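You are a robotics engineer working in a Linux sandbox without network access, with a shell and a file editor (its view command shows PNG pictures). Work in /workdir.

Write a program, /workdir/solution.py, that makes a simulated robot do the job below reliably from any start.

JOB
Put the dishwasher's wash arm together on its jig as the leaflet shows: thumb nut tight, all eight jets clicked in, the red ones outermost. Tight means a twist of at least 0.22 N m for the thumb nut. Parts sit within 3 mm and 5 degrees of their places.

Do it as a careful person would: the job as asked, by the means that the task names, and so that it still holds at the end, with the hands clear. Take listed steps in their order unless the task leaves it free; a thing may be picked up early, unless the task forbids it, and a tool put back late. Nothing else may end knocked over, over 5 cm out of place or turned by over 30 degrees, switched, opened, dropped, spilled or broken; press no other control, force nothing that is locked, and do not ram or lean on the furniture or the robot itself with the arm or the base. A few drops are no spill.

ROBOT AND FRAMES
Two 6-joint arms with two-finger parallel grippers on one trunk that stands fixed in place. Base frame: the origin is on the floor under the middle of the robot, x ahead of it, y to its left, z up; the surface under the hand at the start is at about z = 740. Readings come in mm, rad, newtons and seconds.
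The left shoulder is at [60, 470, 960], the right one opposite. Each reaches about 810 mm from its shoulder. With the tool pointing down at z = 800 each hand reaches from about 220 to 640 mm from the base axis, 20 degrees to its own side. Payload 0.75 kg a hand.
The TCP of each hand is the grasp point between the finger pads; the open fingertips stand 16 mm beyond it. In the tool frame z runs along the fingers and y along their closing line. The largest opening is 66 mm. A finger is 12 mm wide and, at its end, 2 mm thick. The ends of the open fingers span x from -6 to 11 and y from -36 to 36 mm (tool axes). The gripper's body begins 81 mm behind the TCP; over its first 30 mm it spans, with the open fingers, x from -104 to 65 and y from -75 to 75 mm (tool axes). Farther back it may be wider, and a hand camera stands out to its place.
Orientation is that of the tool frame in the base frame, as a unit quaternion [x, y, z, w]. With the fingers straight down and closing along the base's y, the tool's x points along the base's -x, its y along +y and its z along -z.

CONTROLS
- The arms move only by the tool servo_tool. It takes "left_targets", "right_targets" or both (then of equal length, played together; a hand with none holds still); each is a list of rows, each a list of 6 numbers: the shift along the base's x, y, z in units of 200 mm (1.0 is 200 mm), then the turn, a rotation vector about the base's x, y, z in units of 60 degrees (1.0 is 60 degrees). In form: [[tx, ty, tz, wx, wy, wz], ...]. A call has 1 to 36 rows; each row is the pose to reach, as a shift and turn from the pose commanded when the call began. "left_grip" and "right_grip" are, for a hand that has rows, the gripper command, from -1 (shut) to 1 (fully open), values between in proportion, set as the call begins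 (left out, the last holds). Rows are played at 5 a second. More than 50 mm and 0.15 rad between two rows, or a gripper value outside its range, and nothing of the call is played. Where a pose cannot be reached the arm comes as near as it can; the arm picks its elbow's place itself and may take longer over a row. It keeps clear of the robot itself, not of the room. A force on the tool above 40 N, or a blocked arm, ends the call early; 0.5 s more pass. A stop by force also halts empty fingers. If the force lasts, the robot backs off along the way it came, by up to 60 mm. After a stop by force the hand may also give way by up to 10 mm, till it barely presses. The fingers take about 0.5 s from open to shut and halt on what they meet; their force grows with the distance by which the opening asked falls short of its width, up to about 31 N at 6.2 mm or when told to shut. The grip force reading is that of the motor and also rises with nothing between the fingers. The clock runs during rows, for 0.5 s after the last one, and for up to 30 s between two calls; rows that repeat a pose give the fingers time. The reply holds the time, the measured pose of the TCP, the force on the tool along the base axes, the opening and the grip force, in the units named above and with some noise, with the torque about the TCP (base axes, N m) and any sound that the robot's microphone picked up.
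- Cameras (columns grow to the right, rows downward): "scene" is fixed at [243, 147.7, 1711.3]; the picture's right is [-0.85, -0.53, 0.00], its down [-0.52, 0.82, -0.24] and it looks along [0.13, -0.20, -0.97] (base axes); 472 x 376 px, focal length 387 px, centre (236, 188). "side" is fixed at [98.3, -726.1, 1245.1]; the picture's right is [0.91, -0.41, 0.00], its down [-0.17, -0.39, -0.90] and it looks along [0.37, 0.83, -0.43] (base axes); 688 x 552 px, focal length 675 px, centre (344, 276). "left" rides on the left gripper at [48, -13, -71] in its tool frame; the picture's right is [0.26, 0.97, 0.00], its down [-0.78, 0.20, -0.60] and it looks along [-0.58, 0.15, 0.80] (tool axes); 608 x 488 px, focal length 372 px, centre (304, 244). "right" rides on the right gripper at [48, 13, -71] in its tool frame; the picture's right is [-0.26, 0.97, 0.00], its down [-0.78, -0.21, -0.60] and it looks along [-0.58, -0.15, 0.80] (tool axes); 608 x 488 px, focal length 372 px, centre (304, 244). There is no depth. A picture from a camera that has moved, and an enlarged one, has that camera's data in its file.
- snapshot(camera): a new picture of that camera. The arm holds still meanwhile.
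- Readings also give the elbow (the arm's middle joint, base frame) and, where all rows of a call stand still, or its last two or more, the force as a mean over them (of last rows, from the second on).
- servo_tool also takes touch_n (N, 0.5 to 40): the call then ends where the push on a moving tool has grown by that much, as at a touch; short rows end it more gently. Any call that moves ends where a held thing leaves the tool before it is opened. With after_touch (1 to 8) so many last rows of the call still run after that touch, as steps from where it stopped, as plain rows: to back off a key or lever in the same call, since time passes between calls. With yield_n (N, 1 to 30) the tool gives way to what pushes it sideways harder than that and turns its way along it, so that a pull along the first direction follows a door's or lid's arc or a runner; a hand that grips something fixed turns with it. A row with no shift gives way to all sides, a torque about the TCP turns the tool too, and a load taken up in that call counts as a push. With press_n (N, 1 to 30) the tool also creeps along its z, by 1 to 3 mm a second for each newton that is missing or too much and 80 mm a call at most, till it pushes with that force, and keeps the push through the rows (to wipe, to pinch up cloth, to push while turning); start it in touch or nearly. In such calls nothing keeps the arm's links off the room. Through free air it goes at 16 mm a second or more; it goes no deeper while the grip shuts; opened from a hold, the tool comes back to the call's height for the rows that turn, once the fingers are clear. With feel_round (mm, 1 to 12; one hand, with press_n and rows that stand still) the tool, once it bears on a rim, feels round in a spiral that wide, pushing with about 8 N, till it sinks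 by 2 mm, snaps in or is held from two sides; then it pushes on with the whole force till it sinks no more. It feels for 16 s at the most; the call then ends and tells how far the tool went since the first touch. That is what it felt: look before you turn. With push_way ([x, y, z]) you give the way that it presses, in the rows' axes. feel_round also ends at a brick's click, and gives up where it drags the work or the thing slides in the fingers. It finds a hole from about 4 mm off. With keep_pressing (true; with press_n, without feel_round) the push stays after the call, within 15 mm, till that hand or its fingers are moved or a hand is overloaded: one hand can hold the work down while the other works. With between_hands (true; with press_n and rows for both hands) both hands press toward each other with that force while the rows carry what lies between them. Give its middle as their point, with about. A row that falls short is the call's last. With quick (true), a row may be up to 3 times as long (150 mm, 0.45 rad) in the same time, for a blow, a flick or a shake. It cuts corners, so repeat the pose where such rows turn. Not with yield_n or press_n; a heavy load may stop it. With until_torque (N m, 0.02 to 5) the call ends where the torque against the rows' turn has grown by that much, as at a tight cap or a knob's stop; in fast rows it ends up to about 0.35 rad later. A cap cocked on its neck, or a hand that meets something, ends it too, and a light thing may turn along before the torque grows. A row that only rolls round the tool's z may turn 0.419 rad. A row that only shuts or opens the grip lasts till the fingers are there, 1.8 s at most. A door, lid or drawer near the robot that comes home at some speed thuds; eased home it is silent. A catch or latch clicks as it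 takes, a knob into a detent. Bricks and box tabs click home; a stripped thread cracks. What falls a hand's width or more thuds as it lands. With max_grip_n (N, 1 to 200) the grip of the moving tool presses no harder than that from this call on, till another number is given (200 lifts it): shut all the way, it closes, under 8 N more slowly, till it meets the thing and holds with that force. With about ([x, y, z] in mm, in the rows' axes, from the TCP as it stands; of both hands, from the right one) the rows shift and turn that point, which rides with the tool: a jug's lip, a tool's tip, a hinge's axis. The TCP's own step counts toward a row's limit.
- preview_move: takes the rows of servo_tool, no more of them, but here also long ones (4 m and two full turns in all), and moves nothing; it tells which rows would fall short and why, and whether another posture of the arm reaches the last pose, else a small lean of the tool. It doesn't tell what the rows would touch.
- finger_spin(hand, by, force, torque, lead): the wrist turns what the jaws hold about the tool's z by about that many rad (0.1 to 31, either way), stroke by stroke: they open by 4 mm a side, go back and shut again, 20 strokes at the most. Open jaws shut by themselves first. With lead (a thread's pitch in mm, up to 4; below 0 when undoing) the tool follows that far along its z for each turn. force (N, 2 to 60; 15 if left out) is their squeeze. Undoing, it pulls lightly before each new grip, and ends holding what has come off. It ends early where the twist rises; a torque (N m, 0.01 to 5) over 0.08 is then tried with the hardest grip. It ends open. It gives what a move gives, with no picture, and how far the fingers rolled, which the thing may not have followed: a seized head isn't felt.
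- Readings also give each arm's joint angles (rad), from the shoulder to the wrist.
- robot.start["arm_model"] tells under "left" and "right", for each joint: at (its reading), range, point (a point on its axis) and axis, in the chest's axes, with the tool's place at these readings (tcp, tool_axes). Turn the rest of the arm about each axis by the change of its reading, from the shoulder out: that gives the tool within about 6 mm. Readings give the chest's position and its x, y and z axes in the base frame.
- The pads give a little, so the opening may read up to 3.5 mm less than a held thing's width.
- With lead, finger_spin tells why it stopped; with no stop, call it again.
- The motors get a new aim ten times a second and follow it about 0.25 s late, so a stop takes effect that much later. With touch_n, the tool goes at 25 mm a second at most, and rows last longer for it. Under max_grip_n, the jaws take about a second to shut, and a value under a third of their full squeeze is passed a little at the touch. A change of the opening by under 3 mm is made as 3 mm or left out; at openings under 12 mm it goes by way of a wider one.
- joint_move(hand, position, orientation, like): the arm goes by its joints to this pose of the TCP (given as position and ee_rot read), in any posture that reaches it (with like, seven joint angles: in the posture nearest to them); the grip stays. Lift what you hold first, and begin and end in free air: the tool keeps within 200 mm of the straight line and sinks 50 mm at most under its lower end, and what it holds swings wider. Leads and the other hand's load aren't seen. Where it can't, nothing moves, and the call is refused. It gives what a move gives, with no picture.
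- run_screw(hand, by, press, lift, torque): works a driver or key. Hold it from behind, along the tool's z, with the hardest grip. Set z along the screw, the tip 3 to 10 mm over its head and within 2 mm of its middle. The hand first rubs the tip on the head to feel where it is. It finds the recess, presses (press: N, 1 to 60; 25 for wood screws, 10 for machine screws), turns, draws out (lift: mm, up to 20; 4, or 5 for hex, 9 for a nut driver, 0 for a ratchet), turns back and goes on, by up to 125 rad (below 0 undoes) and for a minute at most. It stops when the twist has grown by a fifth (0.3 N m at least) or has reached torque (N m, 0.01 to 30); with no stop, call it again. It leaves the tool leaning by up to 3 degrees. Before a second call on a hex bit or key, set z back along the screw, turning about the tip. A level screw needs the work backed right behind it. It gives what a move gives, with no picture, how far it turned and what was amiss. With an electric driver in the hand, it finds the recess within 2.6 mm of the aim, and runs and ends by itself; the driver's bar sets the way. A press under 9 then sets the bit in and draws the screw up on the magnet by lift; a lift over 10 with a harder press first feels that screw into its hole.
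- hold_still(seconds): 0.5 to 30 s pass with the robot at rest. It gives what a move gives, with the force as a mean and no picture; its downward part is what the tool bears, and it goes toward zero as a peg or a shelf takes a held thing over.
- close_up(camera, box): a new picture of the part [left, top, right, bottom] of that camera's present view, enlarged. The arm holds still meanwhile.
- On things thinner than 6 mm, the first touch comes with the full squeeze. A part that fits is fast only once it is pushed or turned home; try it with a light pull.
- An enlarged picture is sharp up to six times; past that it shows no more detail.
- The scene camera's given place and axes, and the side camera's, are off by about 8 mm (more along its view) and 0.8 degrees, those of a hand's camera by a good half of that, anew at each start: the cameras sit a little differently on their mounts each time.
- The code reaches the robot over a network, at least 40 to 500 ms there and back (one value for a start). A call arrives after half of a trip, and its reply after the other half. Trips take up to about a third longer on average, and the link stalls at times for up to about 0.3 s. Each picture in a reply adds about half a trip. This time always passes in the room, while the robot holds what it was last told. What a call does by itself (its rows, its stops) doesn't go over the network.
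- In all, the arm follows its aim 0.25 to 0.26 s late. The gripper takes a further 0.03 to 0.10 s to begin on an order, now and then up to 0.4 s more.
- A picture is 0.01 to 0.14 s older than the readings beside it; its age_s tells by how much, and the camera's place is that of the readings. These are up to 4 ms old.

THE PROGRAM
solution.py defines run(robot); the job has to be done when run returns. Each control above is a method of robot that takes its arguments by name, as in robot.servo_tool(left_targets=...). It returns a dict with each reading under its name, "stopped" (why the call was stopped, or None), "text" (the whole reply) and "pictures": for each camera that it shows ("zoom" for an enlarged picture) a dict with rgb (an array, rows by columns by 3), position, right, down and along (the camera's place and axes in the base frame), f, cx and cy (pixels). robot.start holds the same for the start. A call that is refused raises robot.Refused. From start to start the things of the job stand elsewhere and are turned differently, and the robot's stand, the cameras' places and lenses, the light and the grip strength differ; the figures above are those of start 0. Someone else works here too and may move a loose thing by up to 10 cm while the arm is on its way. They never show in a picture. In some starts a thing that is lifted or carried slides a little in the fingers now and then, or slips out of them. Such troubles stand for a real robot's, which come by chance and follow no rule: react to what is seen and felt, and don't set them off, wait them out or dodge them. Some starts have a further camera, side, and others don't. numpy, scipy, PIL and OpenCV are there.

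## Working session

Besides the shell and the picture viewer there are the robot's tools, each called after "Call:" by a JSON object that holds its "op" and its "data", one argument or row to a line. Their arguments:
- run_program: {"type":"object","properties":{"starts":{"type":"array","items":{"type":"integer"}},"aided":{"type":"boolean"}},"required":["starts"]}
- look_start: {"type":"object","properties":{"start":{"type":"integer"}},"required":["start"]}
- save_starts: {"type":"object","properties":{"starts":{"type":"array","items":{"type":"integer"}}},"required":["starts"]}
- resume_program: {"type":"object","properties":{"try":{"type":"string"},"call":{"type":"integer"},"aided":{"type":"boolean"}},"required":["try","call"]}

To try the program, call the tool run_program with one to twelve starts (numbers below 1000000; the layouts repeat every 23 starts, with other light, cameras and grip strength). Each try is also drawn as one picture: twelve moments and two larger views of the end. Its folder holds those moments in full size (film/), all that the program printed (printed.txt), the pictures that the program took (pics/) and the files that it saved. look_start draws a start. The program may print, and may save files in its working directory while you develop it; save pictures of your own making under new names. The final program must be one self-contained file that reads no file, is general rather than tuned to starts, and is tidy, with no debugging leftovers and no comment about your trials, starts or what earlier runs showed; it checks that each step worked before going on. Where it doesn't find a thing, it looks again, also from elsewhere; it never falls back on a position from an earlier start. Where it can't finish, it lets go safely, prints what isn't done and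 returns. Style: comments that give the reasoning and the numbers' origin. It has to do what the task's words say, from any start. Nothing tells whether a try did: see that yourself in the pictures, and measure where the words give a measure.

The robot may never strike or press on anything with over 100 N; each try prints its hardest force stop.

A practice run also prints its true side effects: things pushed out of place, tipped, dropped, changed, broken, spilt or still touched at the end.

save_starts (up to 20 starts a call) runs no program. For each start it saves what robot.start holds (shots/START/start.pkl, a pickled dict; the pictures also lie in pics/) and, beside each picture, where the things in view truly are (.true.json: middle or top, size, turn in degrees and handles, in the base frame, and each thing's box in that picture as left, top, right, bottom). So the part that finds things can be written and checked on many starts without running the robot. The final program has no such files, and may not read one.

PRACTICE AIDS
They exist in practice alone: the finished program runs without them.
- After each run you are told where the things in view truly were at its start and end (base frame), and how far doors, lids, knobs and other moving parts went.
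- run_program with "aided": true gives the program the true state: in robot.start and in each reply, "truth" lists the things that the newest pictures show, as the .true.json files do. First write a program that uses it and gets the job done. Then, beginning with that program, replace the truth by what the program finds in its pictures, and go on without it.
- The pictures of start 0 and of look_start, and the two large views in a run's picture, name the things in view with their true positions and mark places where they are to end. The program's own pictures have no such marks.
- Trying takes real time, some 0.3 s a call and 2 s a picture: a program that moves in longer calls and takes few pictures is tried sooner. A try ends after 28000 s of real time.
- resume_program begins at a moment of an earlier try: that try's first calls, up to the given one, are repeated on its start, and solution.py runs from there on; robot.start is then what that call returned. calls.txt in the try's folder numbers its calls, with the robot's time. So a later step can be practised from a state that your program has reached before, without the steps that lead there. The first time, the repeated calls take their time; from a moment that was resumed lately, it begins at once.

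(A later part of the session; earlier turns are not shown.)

View /workdir/dev/m.png

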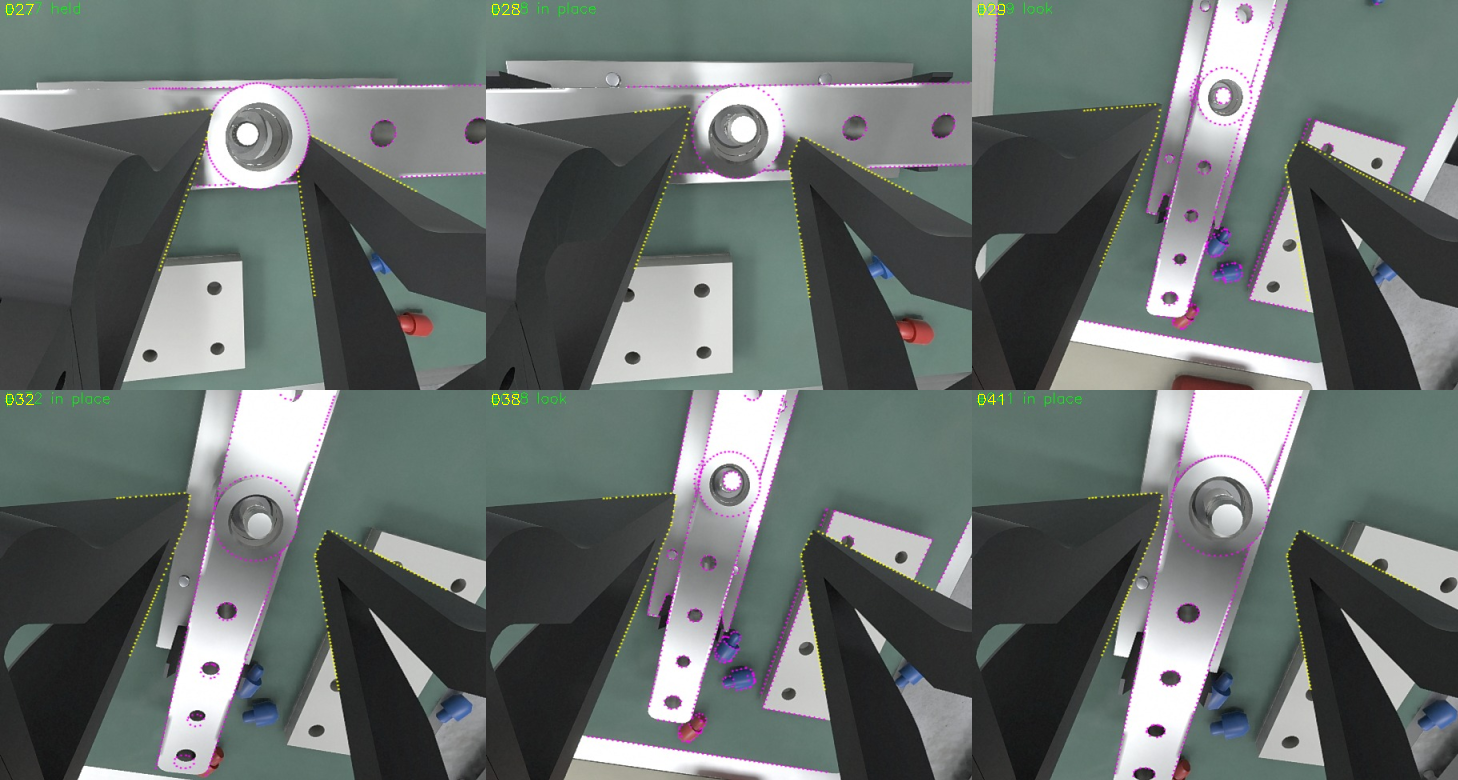

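```bash
cd /workdir && wc -l src/*.py
```

```text
    85 src/p1_base.py
   202 src/p2_shapes.py
   201 src/p3_vision.py
   386 src/p4_arm.py
   230 src/p5_survey.py
   170 src/p6_bench.py
   239 src/p7_plan.py
   224 src/p8_moves.py
   373 src/p9_job.py
  2110 total
```

```bash
cd /workdir && cat src/p1_base.py src/p2_shapes.py
```

```text
import copy
import itertools

import cv2
import numpy as np
from scipy.spatial import ConvexHull
from scipy.spatial.transform import Rotation

X_AXIS, Y_AXIS, UP = np.eye(3)
DEG = np.pi / 180


def log(*a, **k): pass
def state(*a, **k): pass
def checkpoint(*a, **k): pass


# ---------------------------------------------------------------- poses (4 x 4 matrices, mm)

def unit(v):
    return np.asarray(v, float) / (np.linalg.norm(v) + 1e-12)


def turn(vector):
    """Rotation matrix of a rotation vector."""
    return cv2.Rodrigues(np.array(vector, float).reshape(3))[0]


def turn_of(R):
    """Rotation vector of a rotation matrix."""
    return Rotation.from_matrix(R).as_rotvec()


def angle_between(a, b):
    return float(np.arccos(np.clip(unit(a) @ unit(b), -1, 1)))


def heading(angle):
    return np.array([np.cos(angle), np.sin(angle), 0.0])


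def pose(p=(0, 0, 0), R=None):
    T = np.eye(4)
    T[:3, 3] = p
    if R is not None:
        T[:3, :3] = R
    return T


def inverse(T):
    return pose(-T[:3, :3].T @ T[:3, 3], T[:3, :3].T)


def apply(T, points):
    return np.asarray(points, float) @ T[:3, :3].T + T[:3, 3]


def nudged(T, step):
    """T shifted by step[:3] and turned about its own origin by step[3:] (outer axes)."""
    return pose(T[:3, 3] + step[:3], turn(step[3:]) @ T[:3, :3])


def shifted(T, shift):
    return pose(T[:3, 3] + shift, T[:3, :3])


def step_between(A, B):
    """The step for which nudged(A, step) is B."""
    return np.r_[B[:3, 3] - A[:3, 3], turn_of(B[:3, :3] @ A[:3, :3].T)]


def turned_about(T, point, vector):
    R = turn(vector)
    return pose(point + R @ (T[:3, 3] - point), R @ T[:3, :3])


def axes_along(z, y=None):
    """Right-handed axes with this z, and a y as near to the given one as can be."""
    z = unit(z)
    if y is None:
        y = np.cross(UP, z) if abs(z[2]) < 0.9 else Y_AXIS
    x = unit(np.cross(y, z))
    return np.column_stack([x, np.cross(z, x), z])


# ---------------------------------------------------------------- shapes of the things

class Shape:
    """What a thing shows (edges, sampled each mm) and what it fills (convex solids)."""

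    def __init__(self):
        self.edges = np.zeros((0, 7))      # point, tangent, count along the edge
        self.cones = []                    # (z0, r0, z1, r1): their outline depends on the eye
        self.solids = []                   # planes (n, d), inside where n.x + d < 0
        self.hulls = []                    # the corners of each solid
        self.corners = np.zeros((0, 3))

    def line(self, a, b):
        self.edges = np.vstack([self.edges, line_samples(a, b)])
        return self

    def circle(self, z, r, x=0.0, y=0.0):
        n = max(12, int(2 * np.pi * r))
        a = np.arange(n) * 2 * np.pi / n
        self.edges = np.vstack([self.edges, np.column_stack(
            [x + r * np.cos(a), y + r * np.sin(a), np.full(n, z), -np.sin(a), np.cos(a), 0 * a, np.arange(n)])])
        return self

    def rectangle(self, z, hx, hy, x=0.0, rounding=0.0):
        for s in (-1, 1):
            self.line([x - hx + rounding, s * hy, z], [x + hx - rounding, s * hy, z])
            self.line([x + s * hx, rounding - hy, z], [x + s * hx, hy - rounding, z])
        return self

    def hull(self, points):
        planes = ConvexHull(points).equations
        self.solids.append(planes[np.unique(np.round(planes, 4), axis=0, return_index=True)[1]])
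        self.hulls.append(points)
        self.corners = np.vstack(self.hulls)
        self.low, self.high = self.corners.min(0), self.corners.max(0)
        return self

    def box(self, xs, ys, zs):
        return self.hull(np.array([[x, y, z] for x in xs for y in ys for z in zs], float))

    def lathe(self, profile, rims):
        """A round, convex piece about z from (z, radius) pairs; rims lists those that show as a circle."""
        a = np.arange(16) * np.pi / 8
        self.hull(np.array([[r * np.cos(t), r * np.sin(t), z] for z, r in profile for t in a]))
        self.cones += [(*low, *high) for low, high in zip(profile, profile[1:])]
        for i in rims:
            self.circle(*profile[i])
        return self

    def skin(self, spacing):
        """Points all over its surface."""
        points = []
        for corners in self.hulls:
            for a, b, c in corners[ConvexHull(corners).simplices]:
                n = int(2 * max(np.linalg.norm([a - b, b - c, c - a], axis=1)) / spacing) + 1
                i, j = np.triu_indices(n + 1)
                points.append(a + np.outer(i, b - a) / n + np.outer(n - j, c - a) / n)
        points = np.vstack(points)
        return np.vstack([self.corners, points[np.unique(np.round(points / spacing), axis=0, return_index=True)[1]]])

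    def samples(self, eye):
        """All edge samples as seen from eye (own frame): the fixed ones and the round outlines."""
        out = [self.edges]
        for z0, r0, z1, r1 in self.cones:
            cosine = (r0 + (r1 - r0) / (z1 - z0) * (eye[2] - z0)) / (np.hypot(*eye[:2]) + 1e-9)
            if abs(cosine) < 1:
                for s in (-1, 1):
                    u = heading(np.arctan2(eye[1], eye[0]) + s * np.arccos(cosine))
                    out.append(line_samples(r0 * u + z0 * UP, r1 * u + z1 * UP))
        return np.vstack(out)


def line_samples(a, b):
    a, b = np.array(a, float), np.array(b, float)
    n = max(1, int(np.linalg.norm(b - a)))
    k = np.arange(n)
    return np.column_stack([a + np.outer((k + 0.5) / n, b - a), np.tile(unit(b - a), (n, 1)), k])


# The dimensions (mm) were measured on enlarged pictures of the parts. Each thing has its origin
# in the middle of its underside, a jet in the middle of its head's cylinder, z from stem to tip.
HUB_TOP, FLANGE, BAR, ARM_HEIGHT, RING_HEIGHT, SPINDLE_TOP = 30.0, 8.0, 18.0, 28.0, 12.0, 91.3
BLUE_HOLES, RED_HOLES = (-118, -82, -46, 46, 82, 118), (-154, 154)
JET_RADIUS, JET_END, JET_SHOULDER, JET_TIP = 8.5, -16.5, -6.5, 11.5


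def jig_shape():
    s = Shape().box((-114.2, 114.2), (-34.4, 34.4), (0, 6)).rectangle(6, 114.2, 34.4)
    s.lathe([(6, 20), (HUB_TOP, 20)], [1]).lathe([(HUB_TOP, 4.9), (90, 4.9), (SPINDLE_TOP, 4)], [0, 2])
    for x in (-98, 98):
        s.box((x - 4.3, x + 4.3), (-23, 23), (6, 37.5)).rectangle(6, 4.3, 23, x)
        for side in (-1, 1):
            s.circle(8, 3.9, np.sign(x) * 60, side * 25)
            s.hull(np.array([[x + dx, side * y, z] for dx in (-4.3, 4.3) for y in (16.6, 23) for z in (37.5, 45)]
                            + [[x + dx, side * y, 51.4] for dx in (-2.5, 2.5) for y in (20.5, 23)]))
            for dx in (-4.3, 4.3):
                s.line([x + dx, side * 23, 6], [x + dx, side * 23, 45])
                s.line([x + dx, side * 16.6, 37.5], [x + dx, side * 16.6, 45])
            s.line([x + side * 4.3, -16.6, 37.5], [x + side * 4.3, 16.6, 37.5])
    return s


def arm_shape():
    s = Shape().box((-172, 172), (-16, 16), (0, BAR)).rectangle(BAR, 172, 15.8, rounding=8)
    s.lathe([(BAR, 15.8), (ARM_HEIGHT, 15.8)], [1])
    for x in BLUE_HOLES + RED_HOLES:
        s.circle(BAR, 6.05 if x in RED_HOLES else 4.63, x)
    return s


def drainer_shape():
    s = Shape().box((-90, 90), (-42, 42), (0, 16)).rectangle(16, 90, 42).rectangle(0, 90, 42)
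    for x in (-70.5, -23.5, 23.5, 70.5):       # the holes that look the same either way round
        s.circle(16, 5.03, x, np.sign(x) * 23.5)
    return s


def jet_shape(stem):
    return (Shape().lathe([(JET_END, stem - 1.38), (JET_END + 2.5, stem), (JET_SHOULDER, stem)], [0])
            .lathe([(JET_SHOULDER, JET_RADIUS), (6.5, JET_RADIUS), (JET_TIP, 5.0)], [0, 1, 2]))


SHAPES = {
    "jig": jig_shape(),
    "wash arm": arm_shape(),
    "drainer": drainer_shape(),
    "mat": Shape().box((-256, 256), (-190, 190), (-3, -1)).rectangle(0, 256, 190, rounding=16),
    "tray": Shape().box((-63, 63), (-53, 53), (0, 31)),
    "bush": Shape().lathe([(0, 17), (FLANGE, 17)], [0, 1]).lathe([(FLANGE, 9), (32.6, 9), (34, 7.8)], [1])
    .circle(34, 5.3),
    "thrust ring": Shape().lathe([(0, 16), (RING_HEIGHT, 16)], [0, 1]).circle(RING_HEIGHT, 6.1),
    "thumb nut": Shape().lathe([(0, 11), (6, 11)], [0]).lathe([(6, 17), (18, 16.8)], [0, 1]),
    "blue jet": jet_shape(4.5),
    "red jet": jet_shape(6.05),
}


def finger_corners(gap, side, back):
    """Corners of a finger's section, back mm behind its end, in the tool frame.

    The finger is a wedge; the slopes were fitted to its outline in the hand camera."""
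    return np.array([[x, side * (gap / 2 + y), 16 - back]
                     for x in (FINGER_X - 5 - 0.384 * back, FINGER_X + 5 + 0.192 * back)
                     for y in (0.108 * back - 0.07, 1.4 + 0.445 * back)])


FINGER_X = 4.2


def finger_shape(gap):
    s = Shape()
    for side in (-1, 1):
        end, middle, root = (finger_corners(gap, side, back) for back in (0, 42, 58))
        s.hull(np.vstack([end, middle]))
        # The rounded root bulges toward the camera; it only hides, its outline isn't used.
        s.hull(np.vstack([middle] + [root + [dx, 0, dz] for dx in (0, 9) for dz in (4, -14)]))
        s.line(end[0], middle[0]).line(end[3], middle[3]).line(end[0], end[2]).line(end[1], end[3])
    return s


def hand_skins():
    """Points on one finger (shut, on the +y side) and on the rest of the hand, in the tool frame.

    The body's boxes were read off pictures of the hand: rail, wrist, the block at -x, the camera."""
    finger = Shape().hull(np.vstack([finger_corners(0, 1, back) for back in (0, 30)])).skin(2.5)
    root = Shape().hull(np.vstack([finger_corners(0, 1, back) for back in (30, 52)])).box((-22, 24), (4, 28), (-70, -36))
    body = (Shape().box((-24, 24), (-76, 76), (-102, -66)).box((-30, 26), (-32, 32), (-215, -102))
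            .box((-108, -60), (-24, 24), (-140, -92)).box((-60, -30), (-20, 20), (-140, -108))
            .box((24, 66), (-24, 24), (-94, -66)))
    return np.vstack([finger, root.skin(7)]), body.skin(11), body.corners


FINGER_SKIN, BODY_SKIN, BODY_CORNERS = hand_skins()


class Thing:
    def __init__(self, kind, T, shape=None):
        self.kind, self.T, self.shape = kind, T, shape or SHAPES[kind]
        self.fitted = False                # sits in its place of the assembly

    @property
    def p(self):
        return self.T[:3, 3]

    @property
    def axis(self):
        return self.T[:3, 2]

    def moved(self, T):
        """A stand-in of this thing at another pose."""
        return Thing(self.kind, T, self.shape)

    def ball(self):
        low, high = self.shape.low, self.shape.high
        return apply(self.T, (low + high) / 2), np.linalg.norm(high - low) / 2

    def distance(self, points):
        """About how far the points are outside it (below 0: inside)."""
        local = apply(inverse(self.T), points)
        return np.min([(local @ P[:, :3].T + P[:, 3]).max(-1) for P in self.shape.solids], axis=0)
```

```bash
cd /workdir && cat src/p9_job.py
```

```text
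# ---------------------------------------------------------------- the assembly

# For each part on the spindle: its height on the jig, and the height at which it first meets a close fit
# (the spindle's top; for the wash arm, the top of the bush).
STACK = {"bush": (HUB_TOP, SPINDLE_TOP), "wash arm": (HUB_TOP + FLANGE, HUB_TOP + 34),
         "thrust ring": (HUB_TOP + FLANGE + ARM_HEIGHT, SPINDLE_TOP),
         "thumb nut": (HUB_TOP + FLANGE + ARM_HEIGHT + RING_HEIGHT, SPINDLE_TOP)}
HOLES = {"blue jet": BLUE_HOLES, "red jet": RED_HOLES}
PITCH, THREAD = 1.5, 9.3               # the nut sinks 1.5 mm a turn, 9.3 mm from where it first rests
TWIST = 0.35                           # N m as read: the 0.22 asked for, 0.05 of joint friction, and a margin


class Job(Hands):
    def __init__(self, robot):
        super().__init__(robot)
        self.tight = False
        # Room is made before these two parts: at first, and once the wash arm no longer lies in the way.
        self.clearings = {"bush": 0, "thrust ring": 0}

    def goals(self, kind):
        """The places that are still to be filled with this kind."""
        if kind in STACK:
            return [self.bench.one("jig").T @ pose(STACK[kind][0] * UP)]
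        bar = self.bench.one("wash arm")
        level = bar.T if bar.fitted else self.goals("wash arm")[0]
        places = [level @ pose([x, 0, BAR - JET_SHOULDER]) for x in HOLES[kind]]
        return [T for T in places if all(np.linalg.norm(t.p - T[:3, 3]) > 15 for t in self.bench.all(*JETS, fitted=True))]

    def rises(self, kind):
        """Heights over its goal at which a thing may have come to rest, the right one first."""
        if kind in JETS:
            return [0, 3.5, 7]
        return np.r_[THREAD * (kind == "thumb nut"), np.arange(3, SPINDLE_TOP - STACK[kind][0], 3)]

    def loose_things(self, kind):
        if not self.bench.all(kind, fitted=False):
            raise Trouble(f"no loose {kind} is in sight")
        return self.bench.all(kind, fitted=False)

    def relay(self, plan):
        log('detour', desc(plan))
        self.pick(plan)
        self.set_down(plan.arm, [plan.place.T], plan.place.tool)

    def shove(self, plan):
        """Pushes a thing along the mat with the shut fingers."""
        arm, first = plan.arm, plan.pick.tool
        log('detour shove', plan.thing.p, first[:3, 3], plan.place.tool[:3, 3])
        arm.grip(40, wait=1)
        self.travel(arm, lookout(arm, first, first[:3, 3]))
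        self.bench.look(arm)
        arm.grip(0, wait=1)
        arm.move(shifted(first, 25 * UP))
        arm.reach(first, 1.5)
        arm.move(plan.place.tool, 5)
        arm.move(shifted(arm.T, 30 * UP), 8)
        self.survey()

    def fetch(self, kind):
        """Takes a loose thing of this kind in a hold that suits its place; returns the plan."""
        bench, goals = self.bench, self.goals(kind)
        for detours_left in (2, 1, 0):
            things = self.loose_things(kind)
            plan = fitting_plan(bench, self.arms, things, goals, BEARABLE)
            if not detours_left or plan and plan.cost < (2 if kind == "wash arm" else 1) * GOOD:
                break
            detours = (pushing_plan(bench, self.arms, t, goals) if kind == "wash arm"
                       else restaging_plan(bench, self.arms, t, goals, bench)
                       for t in sorted(things, key=lambda t: effort(bench, self.arms, t)))
            detour = next(filter(None, detours), None)
            if not detour or plan and plan.cost < detour.cost:
                break
            (self.shove if kind == "wash arm" else self.relay)(detour)
        if not plan:
            raise Trouble(f"no {kind} can be taken as it lies")
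        log('plan', desc(plan))
        self.pick(plan)
        return plan

    def make_room(self, before):
        """Lays aside the parts that would be hard to take once the assembly has grown, the easiest first.

        The job can go on without it, so after five attempts it counts as done."""
        self.clearings[before] += 1
        bench, finished, next_up = self.bench, copy.copy(self.bench), copy.copy(self.bench)
        finished.things = ([t for t in bench.things if t.fitted or t.kind not in HOLDS]
                           + [Thing(kind, goal) for kind in HOLDS for goal in self.goals(kind)])
        next_up.things = [t for t in bench.things if t.kind != "wash arm"] + [Thing("wash arm", self.goals("wash arm")[0])]
        efforts = {t: effort(bench, self.arms, t) for t in bench.all(*JETS, "thrust ring", "thumb nut", fitted=False)}
        due = [t for t in efforts if effort(finished, self.arms, t) > np.clip(efforts[t] + 1, 2.8, GOOD)]
        for thing in sorted(due, key=efforts.get):
            detour = restaging_plan(bench, self.arms, thing, self.goals(thing.kind), next_up)
            if detour:
                self.relay(detour)
        self.clearings[before] = 5

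    # --- putting a thing into its fit

    def tool_for(self, arm, goal):
        """The tool pose that puts the held thing at goal; a round thing keeps its present turn."""
        now = arm.T @ arm.in_hand
        if arm.held.kind != "wash arm":
            goal = pose(goal[:3, 3], axes_along(goal[:3, 2], now[:3, 1]))
        return goal @ inverse(arm.in_hand)

    def line_up(self, arm, stand, height):
        """Looks at the held thing and its goal in one picture, and brings it over the goal, never upward.

        Returns the stand, which is chosen anew if the thing has swung in the fingers."""
        for _ in range(4):
            self.see_held(arm, self.bench.look(arm)[0])
            miss = step_between(arm.T, shifted(self.tool_for(arm, stand.T), height * UP))
            log('line up', miss * [1, 1, 1, 57, 57, 57])
            if np.hypot(*miss[:2]) < 4 and np.linalg.norm(miss[3:]) < 0.04:
                return stand
            if angle_between(self.tool_for(arm, stand.T)[:3, 2], stand.tool[:3, 2]) > 4 * DEG:
                stand = self.stand_for_held(arm, [stand.T], stand.tool)
                self.travel(arm, shifted(stand.tool, max(height + 10, height - miss[2]) * UP))
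            else:
                arm.move(shifted(self.tool_for(arm, stand.T), max(height, height - miss[2] - 6) * UP), 6)
        raise Trouble(f"the {arm.held.kind} doesn't line up with its place")

    def lower(self, arm, goal, entry, *push):
        """Lowers the held thing into its fit, which begins entry mm over the goal, and pushes it on (see press)."""
        tool, on_rim = self.tool_for(arm, goal), 0
        for _ in range(60):
            height, felt = arm.T[2, 3] - tool[2, 3], arm.reading("wrist_force")[2]
            aside = np.linalg.norm((arm.T - tool)[:2, 3])
            if height < entry - 2.2:
                return arm.press(tool, arm.in_hand[:3, 3], *push)
            if felt > TOUCH and height < entry + 3:
                # It stands on the rim: slide to the middle, and then round it in growing circles.
                on_rim += 1
                if on_rim > 20:
                    break
                arm.steer(shifted(tool, 0.15 * max(on_rim - 3, 0) * heading(on_rim) + (height + (felt - 6) / 2) * UP), 1)
            else:
                careful = 0.7 if aside > 0.8 + max(height - entry, 0) / 3 else 2 if height < entry + 7 else 4
                arm.steer(shifted(tool, -10 * UP), careful)
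            log('lower', on_rim, state(arm, goal))
        raise Trouble(f"the {arm.held.kind} doesn't find its way in")

    def confirm(self, arm, thing, goal, rises):
        """Looks for a thing in its place, close under the hand, and corrects the map."""
        self.bench.things.remove(thing)
        seen = self.bench.find_in_place(arm.view(), thing.kind, [goal], rises, arm.masks())
        if not seen:
            raise Trouble(f"the {thing.kind} isn't in its place")
        thing.T = seen.T
        self.bench.things.append(thing)

    def stack(self, kind):
        (level, rim), rises = STACK[kind], self.rises(kind)
        thing, goal = self.loose_things(kind)[0], self.goals(kind)[0]

        def seated():
            return np.linalg.norm(thing.p - goal[:3, 3] - rises[0] * UP) < 2.5

        if not seated():
            plan = fitting_plan(self.bench, self.arms, [thing], [goal], BEARABLE)
            if plan and np.linalg.norm((thing.T - goal)[:2, 3]) < 3 and thing.p[2] < TABLE + rim - 2:
                self.pick(plan, lift=False)    # it is stuck part of the way down
                arm, stand = plan.arm, plan.place
            else:
                plan = self.fetch(kind)
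                arm, stand = plan.arm, self.stand_for_held(plan.arm, [plan.place.T], plan.place.tool)
                self.travel(arm, shifted(stand.tool, (SPINDLE_TOP - level + 20) * UP))
                checkpoint(kind + ' over', self, plan)
                stand = self.line_up(arm, stand, SPINDLE_TOP - level + 8)
                if rim < SPINDLE_TOP:
                    arm.move(shifted(self.tool_for(arm, stand.T), (rim - level + 14) * UP), 6)
                    stand = self.line_up(arm, stand, rim - level + 8)
            goal, arm.snapped = stand.T, False
            # A part that wedges on the way slides on under about 13 N; at 18 N it would slide in the fingers.
            self.lower(arm, goal, rim - level, 18, rises[0] + 2, 0.012)
            self.let_go(arm, stand.gap)
            self.confirm(arm, thing, goal, rises)
            if not seated():
                raise Rethink(f"the {kind} is stuck over its place")
        thing.T, thing.fitted = shifted(goal, rises[0] * UP), True

    # --- the thumb nut

    def nut_stroke(self, nut):
        """The arm, its first tool pose and the angle of the best stroke about the spindle.

        A hand that has to lean to reach the nut swings round it, and can do so only on the near side."""
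        best, angles = (0, None, None, 0), np.arange(0, 720, 10) * DEG
        for hold in HOLDS[nut.kind]:
            tools = np.array([pose(nut.p, turn(-a * UP)) for a in angles]) @ inverse(hold.in_hand)
            for arm in self.arms:
                q = arm.kinematics.joints(tools)
                offset = pose(arm.calibration.error(q[arm.kinematics.slack(q).argmax()])[:3])
                if arm.kinematics.slack(arm.kinematics.joints(inverse(offset) @ tools)).max() < 0.03:
                    continue
                q, run = np.tile([arm.joints_for(T) for T in tools[:36]], (2, 1)), 0
                for i, free in enumerate(arm.kinematics.slack(q) > 0.14):
                    run = (run + 1 if run and np.abs(q[i] - q[i - 1]).max() < 0.45 else 1) * free
                    run = min(run, 30)
                    if run - 6 * hold.cost > best[0]:
                        best = (run - 6 * hold.cost, arm, tools[i - run + 1], (run - 1.5) * 10 * DEG)
        if best[3] < 0.5:
            raise Trouble("the thumb nut is out of reach for turning")
        return best[1:]

    def twist_home(self, arm, axis):
        """Twists the gripped nut on in small steps; tells whether it bore TWIST, or what the fingers can give."""
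        arm.grip(0, wait=2)
        rate = np.linalg.solve(arm.kinematics.jacobian(arm.q), np.r_[np.cross(-UP, arm.T[:3, 3] - axis), -UP])
        twists = []
        for _ in range(16):
            # The wrist gives about 12 N m for each rad, so a step adds 0.18 N m at most.
            arm.send([arm.q + arm.lead + 0.015 * rate] * 3)
            twists.append(-np.dot(arm.reading("moment"), arm.T[:3, 2]) / -arm.T[2, 2])
            log('ramp', twists[-1], state(arm))
            if twists[-1] > TWIST or len(twists) > 5 and min(twists[-4:]) > TWIST - 0.06:
                return True
        return False

    def tighten(self, kind):
        nut = self.bench.one(kind)
        seat = self.goals(nut.kind)[0][:3, 3]
        arm, first, angle = self.nut_stroke(nut)
        log('stroke', arm.hand, angle, angle_between(first[:3, 2], -UP) / DEG)
        arm.grip(48, wait=1)
        self.travel(arm, shifted(first, 16 * UP))
        self.bench.look(arm)
        for _ in range(int(16 * np.pi / angle) + 8):
            arm.reach(first, 1.8)
            # 24 N slip at about 0.35 N m, which spares the thread when the nut lands at speed.
            arm.grip(0, 24, wait=2)
            log('gripped', arm.gap, arm.reading('grasp_force'), state(arm))
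            path = [arm.nearest_joints(turned_about(first, seat, -a * UP)) for a in np.arange(0, angle, 0.13)]
            stop = arm.play([q - path[0] + arm.q for q in path[1:]], 0, 0.5,
                            press_n=2.5, push_way=[0, 0, -1], until_torque=0.15)
            turned = (0.3 - turn_of(arm.T[:3, :3] @ first[:3, :3].T)[2]) % (2 * np.pi) - 0.3
            sunk = min(PITCH * turned / (2 * np.pi), nut.p[2] - seat[2]) * UP
            nut.T, first = shifted(nut.T, -sunk), shifted(first, -sunk)
            log('turned', turned, nut.p - seat, step_between(turned_about(first, seat, -turned * UP), arm.T)[:3], state(arm))
            tight = stop and "torque" in stop and self.twist_home(arm, seat)
            arm.grip(48, wait=2)
            if tight:
                arm.move(shifted(arm.T, 25 * UP), 8)
                self.confirm(arm, nut, pose(seat), np.arange(0, 12, 3))
                if nut.p[2] > seat[2] + 2.5:
                    raise Trouble("the thumb nut binds before it is down")
                nut.T, self.tight = pose(seat), True
                return
            back = np.linspace(turned, 0, int(turned / 0.13) + 2)[1:]
            arm.follow([arm.nearest_joints(shifted(turned_about(first, seat, -a * UP), 4 * UP)) for a in back])
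        raise Trouble("the thumb nut doesn't get tight")

    # --- the jets

    def plug(self, kind):
        """Brings a jet into a hole and pushes it as hard as the fingers' friction allows; returns the jet."""
        plan = self.fetch(kind)
        arm, jet = plan.arm, plan.thing
        stand = self.stand_for_held(arm, self.goals(kind), plan.place.tool)
        self.travel(arm, shifted(stand.tool, 28 * UP))
        checkpoint(kind + ' over', self, plan)
        stand, arm.snapped = self.line_up(arm, stand, JET_SHOULDER - JET_END + 8), False
        self.lower(arm, stand.T, JET_SHOULDER - JET_END, 23)
        jet.fitted = arm.snapped
        self.let_go(arm, stand.gap)
        if jet.fitted:
            jet.T = stand.T
        else:
            self.confirm(arm, jet, stand.T, self.rises(kind))
        return jet

    def press_home(self, jet, goal):
        """Presses on the tip of a jet that stands in its hole, with the shut fingers."""
        hold = HOLDS[jet.kind][0]
        stand, arm = min(((best_stand(self.bench, a, hold, jet, [jet.T], BEARABLE, a.T), a) for a in self.arms),
                         key=lambda option: option[0].cost)
        if stand.T is None:
            raise Trouble(f"a {jet.kind} is out of reach for pressing")
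        # The hand leans, so the lower edge of the fingers' ends is what touches.
        edge = np.array([FINGER_X - 5, 0, 16])
        arm.grip(40, wait=1)
        self.travel(arm, shifted(stand.tool, 32 * UP))
        self.bench.look(arm)
        self.confirm(arm, jet, goal, self.rises(jet.kind))
        arm.grip(0, wait=2)
        tool = shifted(stand.tool, jet.p + JET_TIP * UP - apply(stand.tool, edge))
        arm.snapped = False
        arm.reach(shifted(tool, 1.5 * UP), early=5)
        # Such fits take 25 N at most; the robot stops by itself at 40.
        borne = arm.press(shifted(tool, min(goal[2, 3] - jet.p[2], 0) * UP), edge, 34)
        arm.move(shifted(arm.T, 25 * UP), 8)
        if not arm.snapped:
            arm.grip(40)
            self.confirm(arm, jet, goal, self.rises(jet.kind))
            if borne < 32 or jet.p[2] > goal[2, 3] + 0.5:
                raise Rethink(f"a {jet.kind} doesn't click in")
        jet.T, jet.fitted = goal, True

    def insert(self, kind):
        def hole_of(jet):
            return next((T for T in self.goals(kind) if np.linalg.norm((jet.p - T[:3, 3]) * [1, 1, 0.3]) < 4), None)

        jet = next((t for t in self.loose_things(kind) if hole_of(t) is not None), None) or self.plug(kind)
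        if not jet.fitted:
            self.press_home(jet, hole_of(jet))

    # --- the whole job

    def open_steps(self):
        """What is still to do, in the leaflet's order."""
        steps = []
        for kind in STACK:
            steps += [("make room", self.make_room, kind)] * (self.clearings.get(kind, 5) < 5)
            steps += [(f"put the {kind} on", self.stack, kind)] * (not self.bench.all(kind, fitted=True))
        steps += [] if self.tight else [("tighten the thumb nut", self.tighten, "thumb nut")]
        return steps + [(f"click in a {kind}", self.insert, kind) for kind, count in JETS.items()
                        for _ in range(count - len(self.bench.all(kind, fitted=True)))]

    def due(self, kinds):
        """For those of the kinds that the assembly is ready for, where a thing may have slid into it."""
        ready = [kind for kind in STACK if not self.bench.all(kind, fitted=True)][:1] or JETS
        return [(kind, self.goals(kind), self.rises(kind)) for kind in ready if kind in kinds]

    def search(self):
        """Looks with the hands' cameras for what the map lacks: first at the jig, then all round it."""
        bench, middle = self.bench, self.bench.one("jig").p
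        for shift in np.array([[x, y, 0] for x in (-30, -190) for y in (0, 170, -170)] + [[-90, 320, 0]]):
            arm = min(self.arms, key=lambda a: np.linalg.norm(middle + shift - a.kinematics.shoulder))
            for T in self.outlooks(arm, middle + shift):
                if not bench.missing():
                    return
                arm.grip(60, wait=1)
                self.travel(arm, T)
                view = bench.look(arm)[0]
                for kind, goals, rises in self.due(bench.missing()):
                    bench.things += filter(None, [bench.find_in_place(view, kind, goals, rises, arm.masks())])
                bench.search(view, masks=arm.masks())
                log('searched', bench.missing())

    def take_stock(self):
        """Frees the hands, maps the bench anew and sees to it that both arms are calibrated."""
        for arm in self.arms:
            if not arm.parked:
                self.bench.failures.append(arm.T)
                self.put_aside(arm)
        # From above, a round part on the spindle looks too much like the one under it.
        self.survey(self.due(["wash arm", *JETS]))
        for arm in self.arms:
            if not arm.calibrated:
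                self.calibrate(arm)
        self.search()

    def work(self, astray=True, most=99):
        """Goes through the steps. After a mishap it takes stock and tries again, till that keeps failing."""
        failures = rethinks = 0
        while self.open_steps() and failures < 8 and most:
            name, step, kind = self.open_steps()[0]
            try:
                if astray:
                    self.take_stock()
                    checkpoint('stock', self)
                step(kind)
                failures, rethinks, astray = 0, 0, False
                most -= 1
                checkpoint('DONE ' + name, self)
            except Exception as trouble:       # a refused call or a fit gone astray is one more mishap
                log('TROUBLE', name, trouble, '' if isinstance(trouble, Trouble) else 'CRASH ' + traceback.format_exc())
                rethinks += isinstance(trouble, Rethink)
                astray = not isinstance(trouble, Rethink) or rethinks % 3 == 0
                failures += astray
        for arm in self.arms:
            self.put_aside(arm)
            self.park(arm)
```

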